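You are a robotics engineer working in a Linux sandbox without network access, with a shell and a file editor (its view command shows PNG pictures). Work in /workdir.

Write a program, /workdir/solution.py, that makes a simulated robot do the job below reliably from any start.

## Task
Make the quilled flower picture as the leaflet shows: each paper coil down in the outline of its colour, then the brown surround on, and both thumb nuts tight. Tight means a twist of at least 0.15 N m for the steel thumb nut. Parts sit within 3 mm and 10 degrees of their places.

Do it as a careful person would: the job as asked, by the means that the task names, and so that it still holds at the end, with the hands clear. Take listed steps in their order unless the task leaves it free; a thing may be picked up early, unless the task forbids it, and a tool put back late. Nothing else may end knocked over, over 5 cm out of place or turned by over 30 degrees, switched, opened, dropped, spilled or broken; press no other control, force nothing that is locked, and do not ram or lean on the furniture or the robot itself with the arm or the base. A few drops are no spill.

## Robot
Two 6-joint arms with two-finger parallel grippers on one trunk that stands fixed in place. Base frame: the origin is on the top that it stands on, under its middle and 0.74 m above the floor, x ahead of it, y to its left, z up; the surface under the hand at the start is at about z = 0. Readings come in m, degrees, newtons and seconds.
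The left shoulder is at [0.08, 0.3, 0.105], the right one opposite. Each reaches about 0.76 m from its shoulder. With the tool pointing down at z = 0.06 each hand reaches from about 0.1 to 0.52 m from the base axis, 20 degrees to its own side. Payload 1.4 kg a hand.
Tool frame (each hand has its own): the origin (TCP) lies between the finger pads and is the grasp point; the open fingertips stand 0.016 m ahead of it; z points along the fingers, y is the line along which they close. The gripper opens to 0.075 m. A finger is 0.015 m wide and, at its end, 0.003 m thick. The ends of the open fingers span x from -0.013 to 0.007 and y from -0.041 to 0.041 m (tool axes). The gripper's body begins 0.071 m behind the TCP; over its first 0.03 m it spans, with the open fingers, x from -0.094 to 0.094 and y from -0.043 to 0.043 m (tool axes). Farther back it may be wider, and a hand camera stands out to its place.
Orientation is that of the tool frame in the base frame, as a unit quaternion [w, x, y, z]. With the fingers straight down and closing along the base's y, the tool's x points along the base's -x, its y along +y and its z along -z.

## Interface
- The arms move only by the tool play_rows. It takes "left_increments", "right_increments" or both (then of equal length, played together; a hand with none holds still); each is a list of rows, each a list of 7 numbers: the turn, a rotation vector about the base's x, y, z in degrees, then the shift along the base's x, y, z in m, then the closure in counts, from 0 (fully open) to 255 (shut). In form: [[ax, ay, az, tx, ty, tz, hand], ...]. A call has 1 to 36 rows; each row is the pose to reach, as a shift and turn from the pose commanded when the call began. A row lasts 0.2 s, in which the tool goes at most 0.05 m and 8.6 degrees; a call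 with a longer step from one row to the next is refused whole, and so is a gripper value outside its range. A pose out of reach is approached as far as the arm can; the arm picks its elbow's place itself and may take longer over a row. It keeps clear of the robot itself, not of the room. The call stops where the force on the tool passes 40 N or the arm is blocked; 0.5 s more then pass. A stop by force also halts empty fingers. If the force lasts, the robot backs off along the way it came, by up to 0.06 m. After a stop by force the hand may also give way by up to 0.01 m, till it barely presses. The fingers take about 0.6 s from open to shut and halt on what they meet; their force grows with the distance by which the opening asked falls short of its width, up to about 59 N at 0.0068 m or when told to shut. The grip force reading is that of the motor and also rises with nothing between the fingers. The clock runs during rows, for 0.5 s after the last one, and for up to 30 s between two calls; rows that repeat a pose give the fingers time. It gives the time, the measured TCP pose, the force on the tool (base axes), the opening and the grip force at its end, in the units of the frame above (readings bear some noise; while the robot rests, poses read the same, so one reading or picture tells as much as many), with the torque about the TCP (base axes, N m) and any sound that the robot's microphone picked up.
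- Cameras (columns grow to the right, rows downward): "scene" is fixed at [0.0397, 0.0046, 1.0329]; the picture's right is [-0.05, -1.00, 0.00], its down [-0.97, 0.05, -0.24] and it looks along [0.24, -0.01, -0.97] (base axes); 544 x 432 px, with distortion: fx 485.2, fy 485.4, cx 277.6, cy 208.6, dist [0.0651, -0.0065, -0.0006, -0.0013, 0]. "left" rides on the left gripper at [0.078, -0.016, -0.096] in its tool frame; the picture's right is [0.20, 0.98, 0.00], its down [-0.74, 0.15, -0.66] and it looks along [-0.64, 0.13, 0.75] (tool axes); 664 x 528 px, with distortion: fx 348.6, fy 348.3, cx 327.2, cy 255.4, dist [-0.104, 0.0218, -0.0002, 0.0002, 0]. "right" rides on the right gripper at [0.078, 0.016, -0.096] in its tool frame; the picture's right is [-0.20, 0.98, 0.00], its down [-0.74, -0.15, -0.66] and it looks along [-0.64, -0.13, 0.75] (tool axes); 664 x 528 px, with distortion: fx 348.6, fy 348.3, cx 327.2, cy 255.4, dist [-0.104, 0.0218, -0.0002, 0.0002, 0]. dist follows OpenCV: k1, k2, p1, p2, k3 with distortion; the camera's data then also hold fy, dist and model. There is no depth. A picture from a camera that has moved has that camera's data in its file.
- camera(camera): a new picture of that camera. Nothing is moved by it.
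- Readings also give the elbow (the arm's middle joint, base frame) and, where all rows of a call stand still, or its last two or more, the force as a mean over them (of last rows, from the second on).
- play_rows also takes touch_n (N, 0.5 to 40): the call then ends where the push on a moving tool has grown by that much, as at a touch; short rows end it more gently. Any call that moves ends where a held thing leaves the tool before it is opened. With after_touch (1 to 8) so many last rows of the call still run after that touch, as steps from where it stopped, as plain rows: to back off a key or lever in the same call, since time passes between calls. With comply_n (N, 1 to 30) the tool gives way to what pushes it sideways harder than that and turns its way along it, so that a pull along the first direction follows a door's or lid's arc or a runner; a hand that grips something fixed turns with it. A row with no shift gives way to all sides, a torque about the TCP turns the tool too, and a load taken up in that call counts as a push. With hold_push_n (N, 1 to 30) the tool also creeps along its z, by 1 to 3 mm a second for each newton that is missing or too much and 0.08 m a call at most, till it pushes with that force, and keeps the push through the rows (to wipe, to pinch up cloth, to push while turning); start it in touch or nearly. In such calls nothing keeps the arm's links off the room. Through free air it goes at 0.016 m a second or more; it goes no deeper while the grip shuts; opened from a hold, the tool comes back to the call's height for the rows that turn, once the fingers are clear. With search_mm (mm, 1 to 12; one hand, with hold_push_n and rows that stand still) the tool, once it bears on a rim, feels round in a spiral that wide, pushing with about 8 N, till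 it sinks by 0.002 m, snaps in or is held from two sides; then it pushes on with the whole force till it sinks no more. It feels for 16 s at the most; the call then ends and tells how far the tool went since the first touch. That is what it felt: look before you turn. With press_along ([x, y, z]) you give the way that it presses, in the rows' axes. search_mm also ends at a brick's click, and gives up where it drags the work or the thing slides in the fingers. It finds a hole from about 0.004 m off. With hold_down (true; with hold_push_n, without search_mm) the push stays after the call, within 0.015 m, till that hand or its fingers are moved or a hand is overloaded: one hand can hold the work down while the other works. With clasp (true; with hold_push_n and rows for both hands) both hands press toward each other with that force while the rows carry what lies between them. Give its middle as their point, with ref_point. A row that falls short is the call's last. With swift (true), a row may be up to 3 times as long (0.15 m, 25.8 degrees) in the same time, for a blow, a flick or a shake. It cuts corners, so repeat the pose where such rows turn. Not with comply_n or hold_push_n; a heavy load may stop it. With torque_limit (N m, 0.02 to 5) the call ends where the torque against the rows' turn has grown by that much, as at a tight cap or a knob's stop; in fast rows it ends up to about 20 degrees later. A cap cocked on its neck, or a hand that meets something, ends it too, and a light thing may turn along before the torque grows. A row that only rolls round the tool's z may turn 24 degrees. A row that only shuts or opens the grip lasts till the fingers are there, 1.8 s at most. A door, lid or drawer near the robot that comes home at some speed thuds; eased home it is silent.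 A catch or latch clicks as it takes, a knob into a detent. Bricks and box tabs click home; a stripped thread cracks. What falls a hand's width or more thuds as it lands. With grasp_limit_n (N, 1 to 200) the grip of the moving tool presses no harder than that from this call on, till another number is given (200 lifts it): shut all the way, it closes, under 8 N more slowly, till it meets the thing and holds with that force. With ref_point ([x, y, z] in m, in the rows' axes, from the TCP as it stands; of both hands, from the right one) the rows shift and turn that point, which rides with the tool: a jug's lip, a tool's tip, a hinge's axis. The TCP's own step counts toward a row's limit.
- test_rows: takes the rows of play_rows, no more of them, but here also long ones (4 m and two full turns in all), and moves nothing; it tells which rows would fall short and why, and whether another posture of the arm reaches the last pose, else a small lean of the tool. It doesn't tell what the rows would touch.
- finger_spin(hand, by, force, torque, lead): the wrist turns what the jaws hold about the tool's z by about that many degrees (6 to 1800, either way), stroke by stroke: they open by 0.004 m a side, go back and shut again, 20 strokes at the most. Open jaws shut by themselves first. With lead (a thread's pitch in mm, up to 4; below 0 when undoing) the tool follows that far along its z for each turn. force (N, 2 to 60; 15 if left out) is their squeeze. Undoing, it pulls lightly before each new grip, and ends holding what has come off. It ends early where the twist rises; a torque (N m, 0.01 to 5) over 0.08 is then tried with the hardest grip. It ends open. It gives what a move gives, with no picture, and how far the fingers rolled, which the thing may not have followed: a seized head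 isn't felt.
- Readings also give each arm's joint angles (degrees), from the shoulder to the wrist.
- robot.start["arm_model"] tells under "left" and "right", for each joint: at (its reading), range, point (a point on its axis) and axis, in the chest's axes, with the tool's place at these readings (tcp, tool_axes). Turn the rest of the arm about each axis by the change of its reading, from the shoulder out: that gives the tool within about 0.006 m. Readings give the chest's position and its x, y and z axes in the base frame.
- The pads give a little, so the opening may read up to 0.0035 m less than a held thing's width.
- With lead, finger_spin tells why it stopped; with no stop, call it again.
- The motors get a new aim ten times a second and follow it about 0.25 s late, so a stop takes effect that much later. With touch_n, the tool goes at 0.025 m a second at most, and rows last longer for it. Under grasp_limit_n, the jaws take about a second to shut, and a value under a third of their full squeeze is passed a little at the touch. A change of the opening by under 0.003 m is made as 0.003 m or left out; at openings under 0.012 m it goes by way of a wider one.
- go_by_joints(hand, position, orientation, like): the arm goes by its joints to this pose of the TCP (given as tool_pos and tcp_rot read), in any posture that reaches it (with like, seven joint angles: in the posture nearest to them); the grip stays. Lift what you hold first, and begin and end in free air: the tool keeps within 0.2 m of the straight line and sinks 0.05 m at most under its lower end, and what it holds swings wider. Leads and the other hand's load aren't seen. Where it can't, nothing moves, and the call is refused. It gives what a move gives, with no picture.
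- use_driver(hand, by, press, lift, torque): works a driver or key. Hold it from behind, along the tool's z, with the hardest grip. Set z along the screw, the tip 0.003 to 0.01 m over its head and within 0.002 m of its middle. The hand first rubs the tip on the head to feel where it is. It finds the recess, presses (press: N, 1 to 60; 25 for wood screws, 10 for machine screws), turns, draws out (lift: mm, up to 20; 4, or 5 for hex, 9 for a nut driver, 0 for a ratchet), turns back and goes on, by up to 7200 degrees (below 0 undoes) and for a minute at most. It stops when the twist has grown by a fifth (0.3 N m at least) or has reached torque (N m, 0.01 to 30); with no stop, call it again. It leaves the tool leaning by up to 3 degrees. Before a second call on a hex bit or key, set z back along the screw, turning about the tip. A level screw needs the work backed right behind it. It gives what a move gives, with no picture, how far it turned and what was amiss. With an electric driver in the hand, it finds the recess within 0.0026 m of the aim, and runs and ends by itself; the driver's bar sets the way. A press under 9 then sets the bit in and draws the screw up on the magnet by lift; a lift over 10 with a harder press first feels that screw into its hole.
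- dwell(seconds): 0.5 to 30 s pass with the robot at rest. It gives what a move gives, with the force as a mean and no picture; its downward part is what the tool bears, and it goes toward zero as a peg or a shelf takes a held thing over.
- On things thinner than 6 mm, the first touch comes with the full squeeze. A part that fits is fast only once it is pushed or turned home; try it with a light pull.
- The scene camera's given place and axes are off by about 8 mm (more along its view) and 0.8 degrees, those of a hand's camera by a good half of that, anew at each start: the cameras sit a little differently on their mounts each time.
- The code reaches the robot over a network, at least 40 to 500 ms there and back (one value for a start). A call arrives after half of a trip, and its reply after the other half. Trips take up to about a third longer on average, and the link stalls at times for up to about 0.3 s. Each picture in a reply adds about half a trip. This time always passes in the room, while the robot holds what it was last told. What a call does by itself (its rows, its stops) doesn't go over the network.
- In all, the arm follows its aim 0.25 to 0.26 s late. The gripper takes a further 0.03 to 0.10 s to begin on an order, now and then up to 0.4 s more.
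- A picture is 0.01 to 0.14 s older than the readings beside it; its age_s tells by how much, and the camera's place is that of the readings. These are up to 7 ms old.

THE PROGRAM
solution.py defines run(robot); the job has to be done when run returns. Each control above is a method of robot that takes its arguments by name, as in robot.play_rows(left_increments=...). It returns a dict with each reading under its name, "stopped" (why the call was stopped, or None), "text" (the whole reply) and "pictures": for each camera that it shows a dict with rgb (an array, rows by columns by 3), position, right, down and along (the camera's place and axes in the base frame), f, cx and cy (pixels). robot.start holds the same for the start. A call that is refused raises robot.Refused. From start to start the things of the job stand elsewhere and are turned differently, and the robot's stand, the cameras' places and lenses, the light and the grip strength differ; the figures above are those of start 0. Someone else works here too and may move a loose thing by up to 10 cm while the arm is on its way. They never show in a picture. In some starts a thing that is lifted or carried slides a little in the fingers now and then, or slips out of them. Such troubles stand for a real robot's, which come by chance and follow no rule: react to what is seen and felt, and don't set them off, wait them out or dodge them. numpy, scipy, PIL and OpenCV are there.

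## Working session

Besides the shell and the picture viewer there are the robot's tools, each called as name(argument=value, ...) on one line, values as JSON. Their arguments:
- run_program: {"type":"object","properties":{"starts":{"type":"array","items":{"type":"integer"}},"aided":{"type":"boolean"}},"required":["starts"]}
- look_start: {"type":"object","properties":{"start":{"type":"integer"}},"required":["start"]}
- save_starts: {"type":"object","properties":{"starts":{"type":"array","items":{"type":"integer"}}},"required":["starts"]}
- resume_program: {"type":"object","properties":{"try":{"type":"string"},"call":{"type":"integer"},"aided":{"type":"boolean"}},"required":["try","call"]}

Start 0 reads:
time: 0.0
left_tool_pos: [0.4002, 0.298, 0.1135]
left_tcp_rot: [0.004, -0.001, 1.0, -0.002]
left_ft_force: [-0.4, 0.9, -0.5]
left_ft_torque: [0.01, -0.02, -0.04]
left_grip_width: 0.075
left_finger_force: 0.1
left_joint angles: [0.2, 24.6, 0.0, 77.0, 77.9, 89.8, 0.3]
left_elbow: [0.19, 0.3001, 0.345]
right_tool_pos: [0.398, -0.2981, 0.1307]
right_tcp_rot: [0.001, 0.001, 1.0, 0.002]
right_ft_force: [-0.8, 0.2, 0.5]
right_ft_torque: [-0.02, -0.02, -0.02]
right_grip_width: 0.075
right_finger_force: 0.0
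right_joint angles: [0.2, 24.9, 0.0, 72.9, 82.1, 89.8, 0.3]
right_elbow: [0.1909, -0.3001, 0.3448]
chest position: [-0.0001, -0.0, 0.105]
chest axes: [[1.0, 0.0, 0.0], [0.0, 1.0, 0.0], [0.0, 0.0, 1.0]]
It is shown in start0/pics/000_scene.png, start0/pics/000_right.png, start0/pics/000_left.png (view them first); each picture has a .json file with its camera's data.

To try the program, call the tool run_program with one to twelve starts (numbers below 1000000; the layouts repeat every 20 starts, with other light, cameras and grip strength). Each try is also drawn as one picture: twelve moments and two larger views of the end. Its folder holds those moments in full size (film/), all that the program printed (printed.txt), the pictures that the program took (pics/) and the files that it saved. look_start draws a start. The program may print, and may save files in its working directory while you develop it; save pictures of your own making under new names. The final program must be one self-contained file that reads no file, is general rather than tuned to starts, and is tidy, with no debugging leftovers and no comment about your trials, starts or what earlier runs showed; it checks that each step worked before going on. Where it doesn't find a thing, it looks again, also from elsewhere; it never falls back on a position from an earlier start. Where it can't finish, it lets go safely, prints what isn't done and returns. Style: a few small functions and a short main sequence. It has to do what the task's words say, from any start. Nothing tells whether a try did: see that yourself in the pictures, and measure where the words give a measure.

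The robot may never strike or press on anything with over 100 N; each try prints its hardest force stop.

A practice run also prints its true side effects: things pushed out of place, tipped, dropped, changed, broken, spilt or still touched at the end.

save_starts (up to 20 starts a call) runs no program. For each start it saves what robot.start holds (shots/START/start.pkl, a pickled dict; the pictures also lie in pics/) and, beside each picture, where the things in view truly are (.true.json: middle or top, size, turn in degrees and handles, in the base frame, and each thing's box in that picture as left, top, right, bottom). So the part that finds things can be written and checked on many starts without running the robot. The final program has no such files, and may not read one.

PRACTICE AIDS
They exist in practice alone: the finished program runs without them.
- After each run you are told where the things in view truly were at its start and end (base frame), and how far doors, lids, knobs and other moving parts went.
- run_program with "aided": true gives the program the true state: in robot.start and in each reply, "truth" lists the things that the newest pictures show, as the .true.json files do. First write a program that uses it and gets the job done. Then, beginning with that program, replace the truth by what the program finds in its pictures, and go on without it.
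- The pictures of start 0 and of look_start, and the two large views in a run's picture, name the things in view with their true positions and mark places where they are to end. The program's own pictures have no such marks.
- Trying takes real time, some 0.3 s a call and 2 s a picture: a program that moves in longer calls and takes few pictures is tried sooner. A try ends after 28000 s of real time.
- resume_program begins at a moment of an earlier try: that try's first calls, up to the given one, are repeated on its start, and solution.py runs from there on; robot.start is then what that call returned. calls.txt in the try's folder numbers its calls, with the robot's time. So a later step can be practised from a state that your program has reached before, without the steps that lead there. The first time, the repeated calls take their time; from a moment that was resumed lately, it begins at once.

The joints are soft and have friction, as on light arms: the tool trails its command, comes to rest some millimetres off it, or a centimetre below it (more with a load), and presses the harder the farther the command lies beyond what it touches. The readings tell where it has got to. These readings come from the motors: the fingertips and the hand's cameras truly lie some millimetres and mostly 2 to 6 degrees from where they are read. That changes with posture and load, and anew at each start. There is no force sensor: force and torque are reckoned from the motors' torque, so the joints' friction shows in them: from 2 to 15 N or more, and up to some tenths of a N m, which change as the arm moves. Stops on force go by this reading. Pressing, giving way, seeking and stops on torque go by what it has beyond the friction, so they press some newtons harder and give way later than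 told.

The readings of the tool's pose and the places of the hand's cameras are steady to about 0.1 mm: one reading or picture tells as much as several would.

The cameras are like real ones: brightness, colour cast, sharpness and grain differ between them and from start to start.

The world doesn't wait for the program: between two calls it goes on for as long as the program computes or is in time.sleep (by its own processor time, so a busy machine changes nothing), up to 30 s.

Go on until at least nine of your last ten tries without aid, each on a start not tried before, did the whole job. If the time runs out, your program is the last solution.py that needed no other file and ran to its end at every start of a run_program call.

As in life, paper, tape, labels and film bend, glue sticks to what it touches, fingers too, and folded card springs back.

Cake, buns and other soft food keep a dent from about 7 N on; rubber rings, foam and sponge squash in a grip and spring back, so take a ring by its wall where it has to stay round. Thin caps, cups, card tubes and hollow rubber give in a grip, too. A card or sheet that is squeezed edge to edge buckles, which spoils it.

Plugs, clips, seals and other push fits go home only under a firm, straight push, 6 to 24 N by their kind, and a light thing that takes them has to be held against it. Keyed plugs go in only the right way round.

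```bash
cd /workdir; ls -laR . | head -50; cat start0/pics/*.json
```

```text
.:
total 16
drwxr-xr-x  4 agent agent 4096 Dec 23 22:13 .
drwxr-xr-x 22 root  root  4096 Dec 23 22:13 ..
drwxr-xr-x  2 agent agent 4096 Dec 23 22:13 pics
drwxr-xr-x  3 agent agent 4096 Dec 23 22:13 start0

./pics:
total 8
drwxr-xr-x 2 agent agent 4096 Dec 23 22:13 .
drwxr-xr-x 4 agent agent 4096 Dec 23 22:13 ..

./start0:
total 12
drwxr-xr-x 3 agent agent 4096 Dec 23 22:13 .
drwxr-xr-x 4 agent agent 4096 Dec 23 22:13 ..
drwxr-xr-x 2 agent agent 4096 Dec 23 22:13 pics

./start0/pics:
total 1276
drwxr-xr-x 2 agent agent   4096 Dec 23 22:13 .
drwxr-xr-x 3 agent agent   4096 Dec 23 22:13 ..
-rw-r--r-- 1 agent agent    276 Jan  1  1970 000_left.json
-rw-r--r-- 1 agent agent 539528 Jan  1  1970 000_left.png
-rw-r--r-- 1 agent agent    276 Jan  1  1970 000_right.json
-rw-r--r-- 1 agent agent 422677 Jan  1  1970 000_right.png
-rw-r--r-- 1 agent agent    279 Jan  1  1970 000_scene.json
-rw-r--r-- 1 agent agent 315916 Jan  1  1970 000_scene.png
{"position": [0.3206, 0.2831, 0.2094], "right": [-0.2036, 0.979, -0.0033], "down": [0.7328, 0.1546, 0.6627], "along": [0.6493, 0.1325, -0.7489], "f": 348.6, "cx": 327.2, "cy": 255.4, "fy": 348.3, "dist": [-0.104, 0.0218, -0.0002, 0.0002, 0], "model": "radial", "age_s": 0.044}{"position": [0.3196, -0.281, 0.2274], "right": [0.2056, 0.9787, 0.0062], "down": [0.7368, -0.159, 0.6571], "along": [0.6441, -0.1305, -0.7537], "f": 348.6, "cx": 327.2, "cy": 255.4, "fy": 348.3, "dist": [-0.104, 0.0218, -0.0002, 0.0002, 0], "model": "radial", "age_s": 0.033}{"position": [0.0397, 0.0046, 1.0329], "right": [-0.0533, -0.9986, 0.0], "down": [-0.9695, 0.0518, -0.2397], "along": [0.2394, -0.0128, -0.9708], "f": 485.2, "cx": 277.6, "cy": 208.6, "fy": 485.4, "dist": [0.0651, -0.0065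, -0.0006, -0.0013, 0], "model": "radial", "age_s": 0.095}
```

View /workdir/start0/pics/000_scene.png

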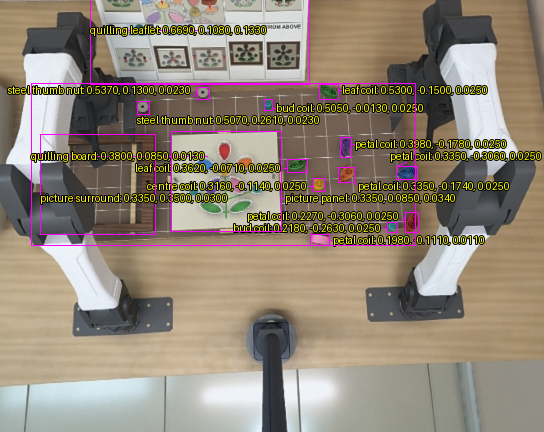

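View /workdir/start0/pics/000_right.png

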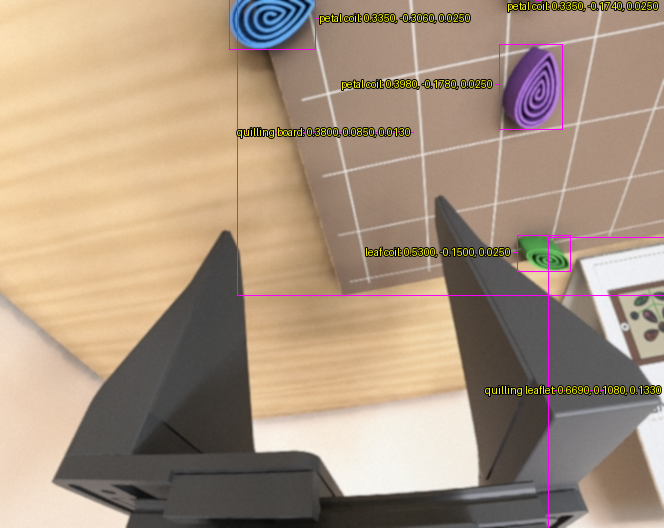

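View /workdir/start0/pics/000_left.png

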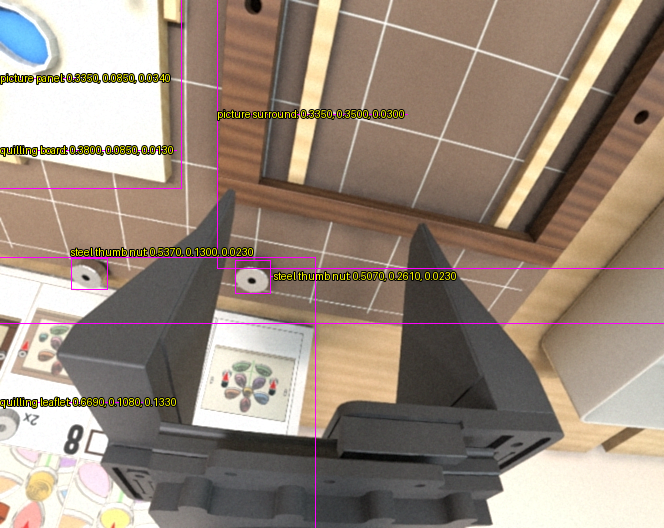

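save_starts(starts=[0,1,2,3,4,5,6,7,8,9,10,11,12,13,14,15,16,17,18,19])

```text
shots/0: start.pkl, pics/000_scene.true.json, pics/000_right.true.json, pics/000_left.true.json
shots/1: start.pkl, pics/000_scene.true.json, pics/000_right.true.json, pics/000_left.true.json
shots/2: start.pkl, pics/000_scene.true.json, pics/000_right.true.json, pics/000_left.true.json
shots/3: start.pkl, pics/000_scene.true.json, pics/000_right.true.json, pics/000_left.true.json
shots/4: start.pkl, pics/000_scene.true.json, pics/000_right.true.json, pics/000_left.true.json
shots/5: start.pkl, pics/000_scene.true.json, pics/000_right.true.json, pics/000_left.true.json
shots/6: start.pkl, pics/000_scene.true.json, pics/000_right.true.json, pics/000_left.true.json
shots/7: start.pkl, pics/000_scene.true.json, pics/000_right.true.json, pics/000_left.true.json
shots/8: start.pkl, pics/000_scene.true.json, pics/000_right.true.json, pics/000_left.true.json
shots/9: start.pkl, pics/000_scene.true.json, pics/000_right.true.json, pics/000_left.true.json
shots/10: start.pkl, pics/000_scene.true.json, pics/000_right.true.json, pics/000_left.true.json
shots/11: start.pkl, pics/000_scene.true.json, pics/000_right.true.json, pics/000_left.true.json
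shots/12: start.pkl, pics/000_scene.true.json, pics/000_right.true.json, pics/000_left.true.json
shots/13: start.pkl, pics/000_scene.true.json, pics/000_right.true.json, pics/000_left.true.json
shots/14: start.pkl, pics/000_scene.true.json, pics/000_right.true.json, pics/000_left.true.json
shots/15: start.pkl, pics/000_scene.true.json, pics/000_right.true.json, pics/000_left.true.json
shots/16: start.pkl, pics/000_scene.true.json, pics/000_right.true.json, pics/000_left.true.json
shots/17: start.pkl, pics/000_scene.true.json, pics/000_right.true.json, pics/000_left.true.json
shots/18: start.pkl, pics/000_scene.true.json, pics/000_right.true.json, pics/000_left.true.json
shots/19: start.pkl, pics/000_scene.true.json, pics/000_right.true.json, pics/000_left.true.json
```

look_start(start=1)

```text
time: 0.0
left_tool_pos: [0.3968, 0.2983, 0.1319]
left_tcp_rot: [-0.003, -0.002, 1.0, -0.001]
left_ft_force: [0.3, 0.4, 0.1]
left_ft_torque: [0.02, -0.05, 0.03]
left_grip_width: 0.075
left_finger_force: 0.0
left_joint angles: [0.2, 25.0, 0.0, 72.5, 82.9, 89.9, 0.4]
left_elbow: [0.1919, 0.2991, 0.3439]
right_tool_pos: [0.3985, -0.2981, 0.1306]
right_tcp_rot: [0.001, 0.001, 1.0, 0.002]
right_ft_force: [-0.7, 0.8, 0.1]
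right_ft_torque: [0.0, -0.02, 0.01]
right_grip_width: 0.075
right_finger_force: 0.1
right_joint angles: [0.2, 24.9, 0.0, 72.8, 82.2, 89.8, 0.4]
right_elbow: [0.1909, -0.299, 0.345]
chest position: [0.0001, 0.0001, 0.1052]
chest axes: [[1.0, 0.0, 0.0], [0.0, 1.0, 0.0], [0.0, 0.0, 1.0]]
pictures: runs/002_start1/pics/000_scene.png, runs/002_start1/pics/000_right.png, runs/002_start1/pics/000_left.png
```

```bash
cd /workdir; ls shots/0 shots/0/pics; cat shots/0/pics/000_scene.true.json; echo; python3 -c "
import pickle
s=pickle.load(open('shots/0/start.pkl','rb'))
for k,v in s.items():
    if k=='pictures':
        for c,p in v.items(): print(c,{a:(b if a!='rgb' else b.shape) for a,b in p.items()})
    else: print(k,':',v)
"; nproc; free -g; python3 -V; pip list 2>/dev/null
```

```text
shots/0:
pics
start.pkl

shots/0/pics:
000_left.json
000_left.png
000_left.true.json
000_right.json
000_right.png
000_right.true.json
000_scene.json
000_scene.png
000_scene.true.json
{"time_s": 0.0, "things": [{"name": "centre coil", "centre": [0.316, -0.114, 0.025], "size": [0.024, 0.023, 0.017], "yaw": -16.0, "tilt": 0, "foot_top_z": [0.016, 0.033], "box": [313, 178, 324, 191]}, {"name": "petal coil", "centre": [0.227, -0.306, 0.025], "size": [0.04, 0.024, 0.017], "yaw": 160.0, "tilt": 0, "foot_top_z": [0.016, 0.033], "box": [405, 212, 418, 232]}, {"name": "petal coil", "centre": [0.335, -0.174, 0.025], "size": [0.04, 0.024, 0.017], "yaw": -49.0, "tilt": 0, "foot_top_z": [0.016, 0.033], "box": [338, 167, 354, 182]}, {"name": "petal coil", "centre": [0.198, -0.111, 0.011], "size": [0.04, 0.024, 0.017], "yaw": 79.0, "tilt": 90, "foot_top_z": [-0.005, 0.026], "box": [310, 234, 329, 245]}, {"name": "petal coil", "centre": [0.398, -0.178, 0.025], "size": [0.04, 0.024, 0.017], "yaw": -9.0, "tilt":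 0, "foot_top_z": [0.016, 0.033], "box": [340, 137, 351, 157]}, {"name": "petal coil", "centre": [0.335, -0.306, 0.025], "size": [0.04, 0.024, 0.017], "yaw": -89.0, "tilt": 0, "foot_top_z": [0.016, 0.033], "box": [396, 166, 417, 179]}, {"name": "leaf coil", "centre": [0.362, -0.071, 0.025], "size": [0.046, 0.018, 0.017], "yaw": -71.0, "tilt": 0, "foot_top_z": [0.016, 0.033], "box": [287, 159, 307, 172]}, {"name": "bud coil", "centre": [0.218, -0.263, 0.025], "size": [0.018, 0.018, 0.017], "yaw": -88.0, "tilt": 0, "foot_top_z": [0.016, 0.033], "box": [387, 222, 397, 232]}, {"name": "leaf coil", "centre": [0.53, -0.15, 0.025], "size": [0.046, 0.018, 0.017], "yaw": 55.0, "tilt": 0, "foot_top_z": [0.016, 0.033], "box": [319, 84, 338, 99]}, {"name": "bud coil", "centre": [0.505, -0.013, 0.025], "size": [0.018, 0.018, 0.017], "yaw": 46.0, "tilt": 0, "foot_top_z": [0.016, 0.033], "box": [264, 99, 272, 110]}, {"name": "picture surround", "centre": [0.335, 0.35, 0.03], "size": [0.23, 0.21, 0.012], "yaw": -90.0, "tilt": 0, "foot_top_z": [0.024, 0.036], "box": [40, 134, 155, 234]}, {"name": "steel thumb nut", "centre": [0.537, 0.13, 0.023], "size": [0.025, 0.025, 0.014], "yaw": 1.0, "tilt": 0, "foot_top_z": [0.016, 0.03], "box": [197, 87, 209, 99]}, {"name": "steel thumb nut", "centre": [0.507, 0.261, 0.023], "size": [0.025, 0.025, 0.014], "yaw": -9.0, "tilt": 0, "foot_top_z": [0.016, 0.03], "box": [137, 101, 149, 114]}, {"name": "quilling board", "centre": [0.38, 0.085, 0.013], "size": [0.8, 0.33, 0.025], "yaw": -90.0, "tilt": 0, "foot_top_z": [0.0, 0.025], "box": [31, 83, 415, 245]}, {"name": "picture panel", "centre": [0.335, 0.085, 0.034], "size": [0.23, 0.21, 0.036], "yaw": -90.0, "tilt": 0, "foot_top_z": [0.016, 0.052], "box": [171, 131, 281, 231]}, {"name": "quilling leaflet",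 "centre": [0.669, 0.108, 0.133], "size": [0.42, 0.193, 0.265], "yaw": -91.0, "tilt": 0, "foot_top_z": [0.0, 0.265], "box": [90, -19, 309, 84]}]}
stopped : None
text : time: 0.0
left_tool_pos: [0.4002, 0.298, 0.1135]
left_tcp_rot: [0.004, -0.001, 1.0, -0.002]
left_ft_force: [-0.4, 0.9, -0.5]
left_ft_torque: [0.01, -0.02, -0.04]
left_grip_width: 0.075
left_finger_force: 0.1
left_joint angles: [0.2, 24.6, 0.0, 77.0, 77.9, 89.8, 0.3]
left_elbow: [0.19, 0.3001, 0.345]
right_tool_pos: [0.398, -0.2981, 0.1307]
right_tcp_rot: [0.001, 0.001, 1.0, 0.002]
right_ft_force: [-0.8, 0.2, 0.5]
right_ft_torque: [-0.02, -0.02, -0.02]
right_grip_width: 0.075
right_finger_force: 0.0
right_joint angles: [0.2, 24.9, 0.0, 72.9, 82.1, 89.8, 0.3]
right_elbow: [0.1909, -0.3001, 0.3448]
chest position: [-0.0001, -0.0, 0.105]
chest axes: [[1.0, 0.0, 0.0], [0.0, 1.0, 0.0], [0.0, 0.0, 1.0]]
time : 0.0
left_tool_pos : [0.4002, 0.298, 0.1135]
left_tcp_rot : [0.004, -0.001, 1.0, -0.002]
left_ft_force : [-0.4, 0.9, -0.5]
left_ft_torque : [0.01, -0.02, -0.04]
left_grip_width : 0.075
left_finger_force : 0.1
left_joint angles : [0.2, 24.6, 0.0, 77.0, 77.9, 89.8, 0.3]
left_elbow : [0.19, 0.3001, 0.345]
right_tool_pos : [0.398, -0.2981, 0.1307]
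right_tcp_rot : [0.001, 0.001, 1.0, 0.002]
right_ft_force : [-0.8, 0.2, 0.5]
right_ft_torque : [-0.02, -0.02, -0.02]
right_grip_width : 0.075
right_finger_force : 0.0
right_joint angles : [0.2, 24.9, 0.0, 72.9, 82.1, 89.8, 0.3]
right_elbow : [0.1909, -0.3001, 0.3448]
chest position : [-0.0001, -0.0, 0.105]
chest axes : [[1.0, 0.0, 0.0], [0.0, 1.0, 0.0], [0.0, 0.0, 1.0]]
scene {'position': array([0.0397, 0.0046, 1.0329]), 'right': array([-0.0533, -0.9986,  0.    ]), 'down': array([-0.9695,  0.0518, -0.2397]), 'along': array([ 0.2394, -0.0128, -0.9708]), 'f': 485.2, 'cx': 277.6, 'cy': 208.6, 'fy': 485.4, 'dist': array([ 0.0651, -0.0065, -0.0006, -0.0013,  0.    ]), 'model': 'radial', 'age_s': 0.095, 'rgb': (432, 544, 3)}
right {'position': array([ 0.3196, -0.281 ,  0.2274]), 'right': array([0.2056, 0.9787, 0.0062]), 'down': array([ 0.7368, -0.159 ,  0.6571]), 'along': array([ 0.6441, -0.1305, -0.7537]), 'f': 348.6, 'cx': 327.2, 'cy': 255.4, 'fy': 348.3, 'dist': array([-0.104 ,  0.0218, -0.0002,  0.0002,  0.    ]), 'model': 'radial', 'age_s': 0.033, 'rgb': (528, 664, 3)}
left {'position': array([0.3206, 0.2831, 0.2094]), 'right': array([-0.2036,  0.979 , -0.0033]), 'down': array([0.7328, 0.1546, 0.6627]), 'along': array([ 0.6493,  0.1325, -0.7489]), 'f': 348.6, 'cx': 327.2, 'cy': 255.4, 'fy': 348.3, 'dist': array([-0.104 ,  0.0218, -0.0002,  0.0002,  0.    ]), 'model': 'radial', 'age_s': 0.044, 'rgb': (528, 664, 3)}
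arm_model : {'left': {'at': [0.21, 24.64, 0.0, 77.01, 77.86, 89.81, 0.31], 'range': [[-148.0, 173.0], [-88.0, 118.0], [0.0, 0.0], [2.0, 175.0], [-88.0, 88.0], [2.0, 178.0], [-118.0, 118.0]], 'point': [[0.06, 0.3, -0.0409], [0.08, 0.2999, 0.0], [0.08, 0.2999, 0.0], [0.1901, 0.2995, 0.24], [0.4422, 0.2986, 0.2493], [0.4823, 0.2985, 0.1756], [0.4431, 0.2985, 0.14]], 'axis': [[0.0, 0.0, -1.0], [0.0036, 1.0, 0.0], [0.0, 0.0, 0.0], [0.0036, 1.0, 0.0], [0.0036, 1.0, 0.0], [1.0, -0.0036, 0.0084], [-0.0084, 0.0033, 1.0]], 'slides': [False, False, False, False, False, False, False], 'tcp': [0.4002, 0.298, 0.0086], 'tool_axes': [[-1.0, -0.0018, -0.0084], [-0.0017, 1.0, -0.0033], [0.0084, -0.0033, -1.0]]}, 'right': {'at': [0.18, 24.85, 0.0, 72.9, 82.15, 89.77, 0.28], 'range': [[-148.0, 173.0], [-88.0, 118.0], [0.0, 0.0], [2.0, 175.0], [-88.0, 88.0], [2.0, 178.0], [-118.0, 118.0]], 'point': [[0.06, -0.3, -0.0409], [0.08, -0.2999, 0.0], [0.08, -0.2999, 0.0], [0.191, -0.2996, 0.2396], [0.4418, -0.2988, 0.266], [0.4814, -0.2987, 0.1921], [0.442, -0.2986, 0.1567]], 'axis': [[0.0, 0.0, 1.0], [-0.0032, 1.0, 0.0], [0.0, 0.0, 0.0], [-0.0032, 1.0, 0.0], [-0.0032, 1.0, 0.0], [-1.0, -0.0032, -0.0018], [0.0018, 0.0041, -1.0]], 'slides': [False, False, False, False, False, False, False], 'tcp': [0.3982, -0.298, 0.0256], 'tool_axes': [[-1.0, 0.0016, -0.0018], [0.0016, 1.0, 0.0041], [0.0018, 0.0041, -1.0]]}}
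2
               total        used        free      shared  buff/cache   available
Mem:               3           0           3           0           0           3
Swap:              0           0           0
Python 3.13.15
```

View /workdir/runs/002_start1/pics/000_scene.png

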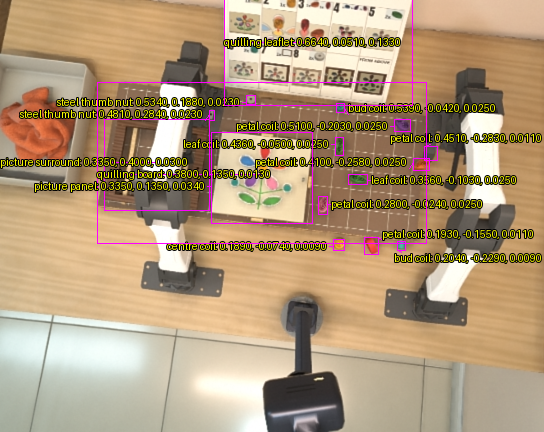

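```bash
cd /workdir; mkdir -p v; python3 -c "
import json,pickle,numpy as np
for s in range(20):
    t=json.load(open(f'shots/{s}/pics/000_scene.true.json'))
    st=pickle.load(open(f'shots/{s}/start.pkl','rb'))
    p=st['pictures']['scene']
    print('START',s,p['position'],p['along'],p['f'],p['rgb'].shape,st['pictures']['left']['rgb'].shape,st['pictures']['left']['f'], st['chest position'])
    for th in t['things']:
        print('   ',th['name'][:16].ljust(16),th['centre'],th['size'],th['yaw'],th['tilt'],th['foot_top_z'])
" | head -150
python3 -c "
import pickle,cv2,numpy as np
for s in range(20):
    st=pickle.load(open(f'shots/{s}/start.pkl','rb'))
    im=st['pictures']['scene']['rgb'][:,:,::-1]
    cv2.imwrite(f'v/scene{s}.png',cv2.resize(im,None,fx=3,fy=3,interpolation=cv2.INTER_CUBIC))
"
```

```text
START 0 [0.0397 0.0046 1.0329] [ 0.2394 -0.0128 -0.9708] 485.2 (432, 544, 3) (528, 664, 3) 348.6 [-0.0001, -0.0, 0.105]
    centre coil      [0.316, -0.114, 0.025] [0.024, 0.023, 0.017] -16.0 0 [0.016, 0.033]
    petal coil       [0.227, -0.306, 0.025] [0.04, 0.024, 0.017] 160.0 0 [0.016, 0.033]
    petal coil       [0.335, -0.174, 0.025] [0.04, 0.024, 0.017] -49.0 0 [0.016, 0.033]
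    petal coil       [0.198, -0.111, 0.011] [0.04, 0.024, 0.017] 79.0 90 [-0.005, 0.026]
    petal coil       [0.398, -0.178, 0.025] [0.04, 0.024, 0.017] -9.0 0 [0.016, 0.033]
    petal coil       [0.335, -0.306, 0.025] [0.04, 0.024, 0.017] -89.0 0 [0.016, 0.033]
    leaf coil        [0.362, -0.071, 0.025] [0.046, 0.018, 0.017] -71.0 0 [0.016, 0.033]
    bud coil         [0.218, -0.263, 0.025] [0.018, 0.018, 0.017] -88.0 0 [0.016, 0.033]
    leaf coil        [0.53, -0.15, 0.025] [0.046, 0.018, 0.017] 55.0 0 [0.016, 0.033]
    bud coil         [0.505, -0.013, 0.025] [0.018, 0.018, 0.017] 46.0 0 [0.016, 0.033]
    picture surround [0.335, 0.35, 0.03] [0.23, 0.21, 0.012] -90.0 0 [0.024, 0.036]
    steel thumb nut  [0.537, 0.13, 0.023] [0.025, 0.025, 0.014] 1.0 0 [0.016, 0.03]
    steel thumb nut  [0.507, 0.261, 0.023] [0.025, 0.025, 0.014] -9.0 0 [0.016, 0.03]
    quilling board   [0.38, 0.085, 0.013] [0.8, 0.33, 0.025] -90.0 0 [0.0, 0.025]
    picture panel    [0.335, 0.085, 0.034] [0.23, 0.21, 0.036] -90.0 0 [0.016, 0.052]
    quilling leaflet [0.669, 0.108, 0.133] [0.42, 0.193, 0.265] -91.0 0 [0.0, 0.265]
START 1 [-0.015   0.0568  1.4436] [ 0.1981  0.0238 -0.9799] 587.3 (432, 544, 3) (528, 664, 3) 348.6 [0.0001, 0.0001, 0.1052]
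    centre coil      [0.189, -0.074, 0.009] [0.024, 0.023, 0.017] 66.0 0 [0.0, 0.017]
    petal coil       [0.193, -0.155, 0.011] [0.04, 0.024, 0.017] 33.0 90 [-0.005, 0.026]
    petal coil       [0.41, -0.258, 0.025] [0.04, 0.024, 0.017] -59.0 0 [0.016, 0.033]
    petal coil       [0.28, -0.024, 0.025] [0.04, 0.024, 0.017] 173.0 0 [0.016, 0.033]
    petal coil       [0.51, -0.203, 0.025] [0.04, 0.024, 0.017] -115.0 0 [0.016, 0.033]
    petal coil       [0.451, -0.283, 0.011] [0.04, 0.024, 0.017] -26.0 90 [-0.005, 0.026]
    leaf coil        [0.436, -0.05, 0.025] [0.046, 0.018, 0.017] 0.0 0 [0.016, 0.033]
    bud coil         [0.204, -0.229, 0.009] [0.018, 0.018, 0.017] 89.0 90 [-0.003, 0.021]
    leaf coil        [0.356, -0.103, 0.025] [0.046, 0.018, 0.017] 81.0 0 [0.016, 0.033]
    bud coil         [0.539, -0.042, 0.025] [0.018, 0.018, 0.017] 13.0 0 [0.016, 0.033]
    picture surround [0.335, 0.4, 0.03] [0.23, 0.21, 0.012] -90.0 0 [0.024, 0.036]
    steel thumb nut  [0.481, 0.284, 0.023] [0.025, 0.025, 0.014] -69.0 0 [0.016, 0.03]
    steel thumb nut  [0.534, 0.188, 0.023] [0.025, 0.025, 0.014] -180.0 0 [0.016, 0.03]
    quilling board   [0.38, 0.135, 0.013] [0.8, 0.33, 0.025] -90.0 0 [0.0, 0.025]
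    picture panel    [0.335, 0.135, 0.034] [0.23, 0.21, 0.036] -90.0 0 [0.016, 0.052]
    quilling leaflet [0.664, 0.051, 0.133] [0.42, 0.193, 0.265] -91.0 0 [0.0, 0.265]
START 2 [-0.038  -0.0253  1.0627] [ 0.2691  0.0746 -0.9602] 484.0 (432, 544, 3) (528, 664, 3) 348.6 [0.0001, 0.0001, 0.105]
    centre coil      [0.179, -0.087, 0.025] [0.024, 0.023, 0.017] 81.0 0 [0.016, 0.033]
    petal coil       [0.129, -0.168, 0.009] [0.04, 0.024, 0.017] -91.0 0 [0.0, 0.017]
    petal coil       [0.291, -0.196, 0.025] [0.04, 0.024, 0.017] -147.0 0 [0.016, 0.033]
    petal coil       [0.25, -0.071, 0.025] [0.04, 0.024, 0.017] 175.0 0 [0.016, 0.033]
    petal coil       [0.487, -0.208, 0.025] [0.04, 0.024, 0.017] 53.0 0 [0.016, 0.033]
    petal coil       [0.442, -0.298, 0.025] [0.04, 0.024, 0.017] -170.0 0 [0.016, 0.033]
    leaf coil        [0.408, -0.134, 0.025] [0.046, 0.018, 0.017] -131.0 0 [0.016, 0.033]
    bud coil         [0.211, -0.331, 0.009] [0.018, 0.018, 0.017] 0.0 90 [-0.004, 0.021]
    leaf coil        [0.306, -0.308, 0.025] [0.046, 0.018, 0.017] 45.0 0 [0.016, 0.033]
    bud coil         [0.443, -0.012, 0.025] [0.018, 0.018, 0.017] -120.0 0 [0.016, 0.033]
    picture surround [0.285, 0.35, 0.03] [0.23, 0.21, 0.012] -90.0 0 [0.024, 0.036]
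    steel thumb nut  [0.351, -0.084, 0.023] [0.025, 0.025, 0.014] 41.0 0 [0.016, 0.03]
    steel thumb nut  [0.479, 0.19, 0.023] [0.025, 0.025, 0.014] 132.0 0 [0.016, 0.03]
    quilling board   [0.33, 0.085, 0.013] [0.8, 0.33, 0.025] -90.0 0 [0.0, 0.025]
    picture panel    [0.285, 0.085, 0.034] [0.23, 0.21, 0.036] -90.0 0 [0.016, 0.052]
    quilling leaflet [0.613, 0.1, 0.133] [0.42, 0.193, 0.265] -90.0 0 [0.0, 0.265]
START 3 [0.0763 0.1613 1.082 ] [ 0.2433 -0.2121 -0.9465] 554.2 (432, 544, 3) (528, 664, 3) 348.6 [-0.0002, 0.0, 0.105]
    centre coil      [0.201, -0.134, 0.009] [0.024, 0.023, 0.017] 80.0 0 [0.0, 0.017]
    petal coil       [0.252, -0.31, 0.025] [0.04, 0.024, 0.017] 46.0 0 [0.016, 0.033]
    petal coil       [0.462, -0.364, 0.025] [0.04, 0.024, 0.017] 89.0 0 [0.016, 0.033]
    petal coil       [0.198, -0.021, 0.009] [0.04, 0.024, 0.017] -92.0 0 [0.0, 0.017]
    petal coil       [0.334, -0.224, 0.025] [0.04, 0.024, 0.017] 90.0 0 [0.016, 0.033]
    petal coil       [0.542, -0.282, 0.025] [0.04, 0.024, 0.017] 19.0 0 [0.016, 0.033]
    leaf coil        [0.53, 0.035, 0.025] [0.046, 0.018, 0.017] -77.0 0 [0.016, 0.033]
    bud coil         [0.2, -0.216, 0.009] [0.018, 0.018, 0.017] 7.0 0 [0.0, 0.017]
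    leaf coil        [0.49, -0.21, 0.025] [0.046, 0.018, 0.017] -126.0 0 [0.016, 0.033]
    bud coil         [0.532, -0.152, 0.025] [0.018, 0.018, 0.017] 100.0 0 [0.016, 0.033]
    picture surround [0.335, 0.3, 0.03] [0.23, 0.21, 0.012] -90.0 0 [0.024, 0.036]
    steel thumb nut  [0.483, -0.101, 0.023] [0.025, 0.025, 0.014] -154.0 0 [0.016, 0.03]
    steel thumb nut  [0.531, 0.121, 0.023] [0.025, 0.025, 0.014] -106.0 0 [0.016, 0.03]
    quilling board   [0.38, 0.035, 0.013] [0.8, 0.33, 0.025] -90.0 0 [0.0, 0.025]
    picture panel    [0.335, 0.035, 0.034] [0.23, 0.21, 0.036] -90.0 0 [0.016, 0.052]Traceback (most recent call last):
  File "<string>", line 9, in <module>
    print('   ',th['name'][:16].ljust(16),th['centre'],th['size'],th['yaw'],th['tilt'],th['foot_top_z'])
                                                       ~~^^^^^^^^
KeyError: 'size'
```

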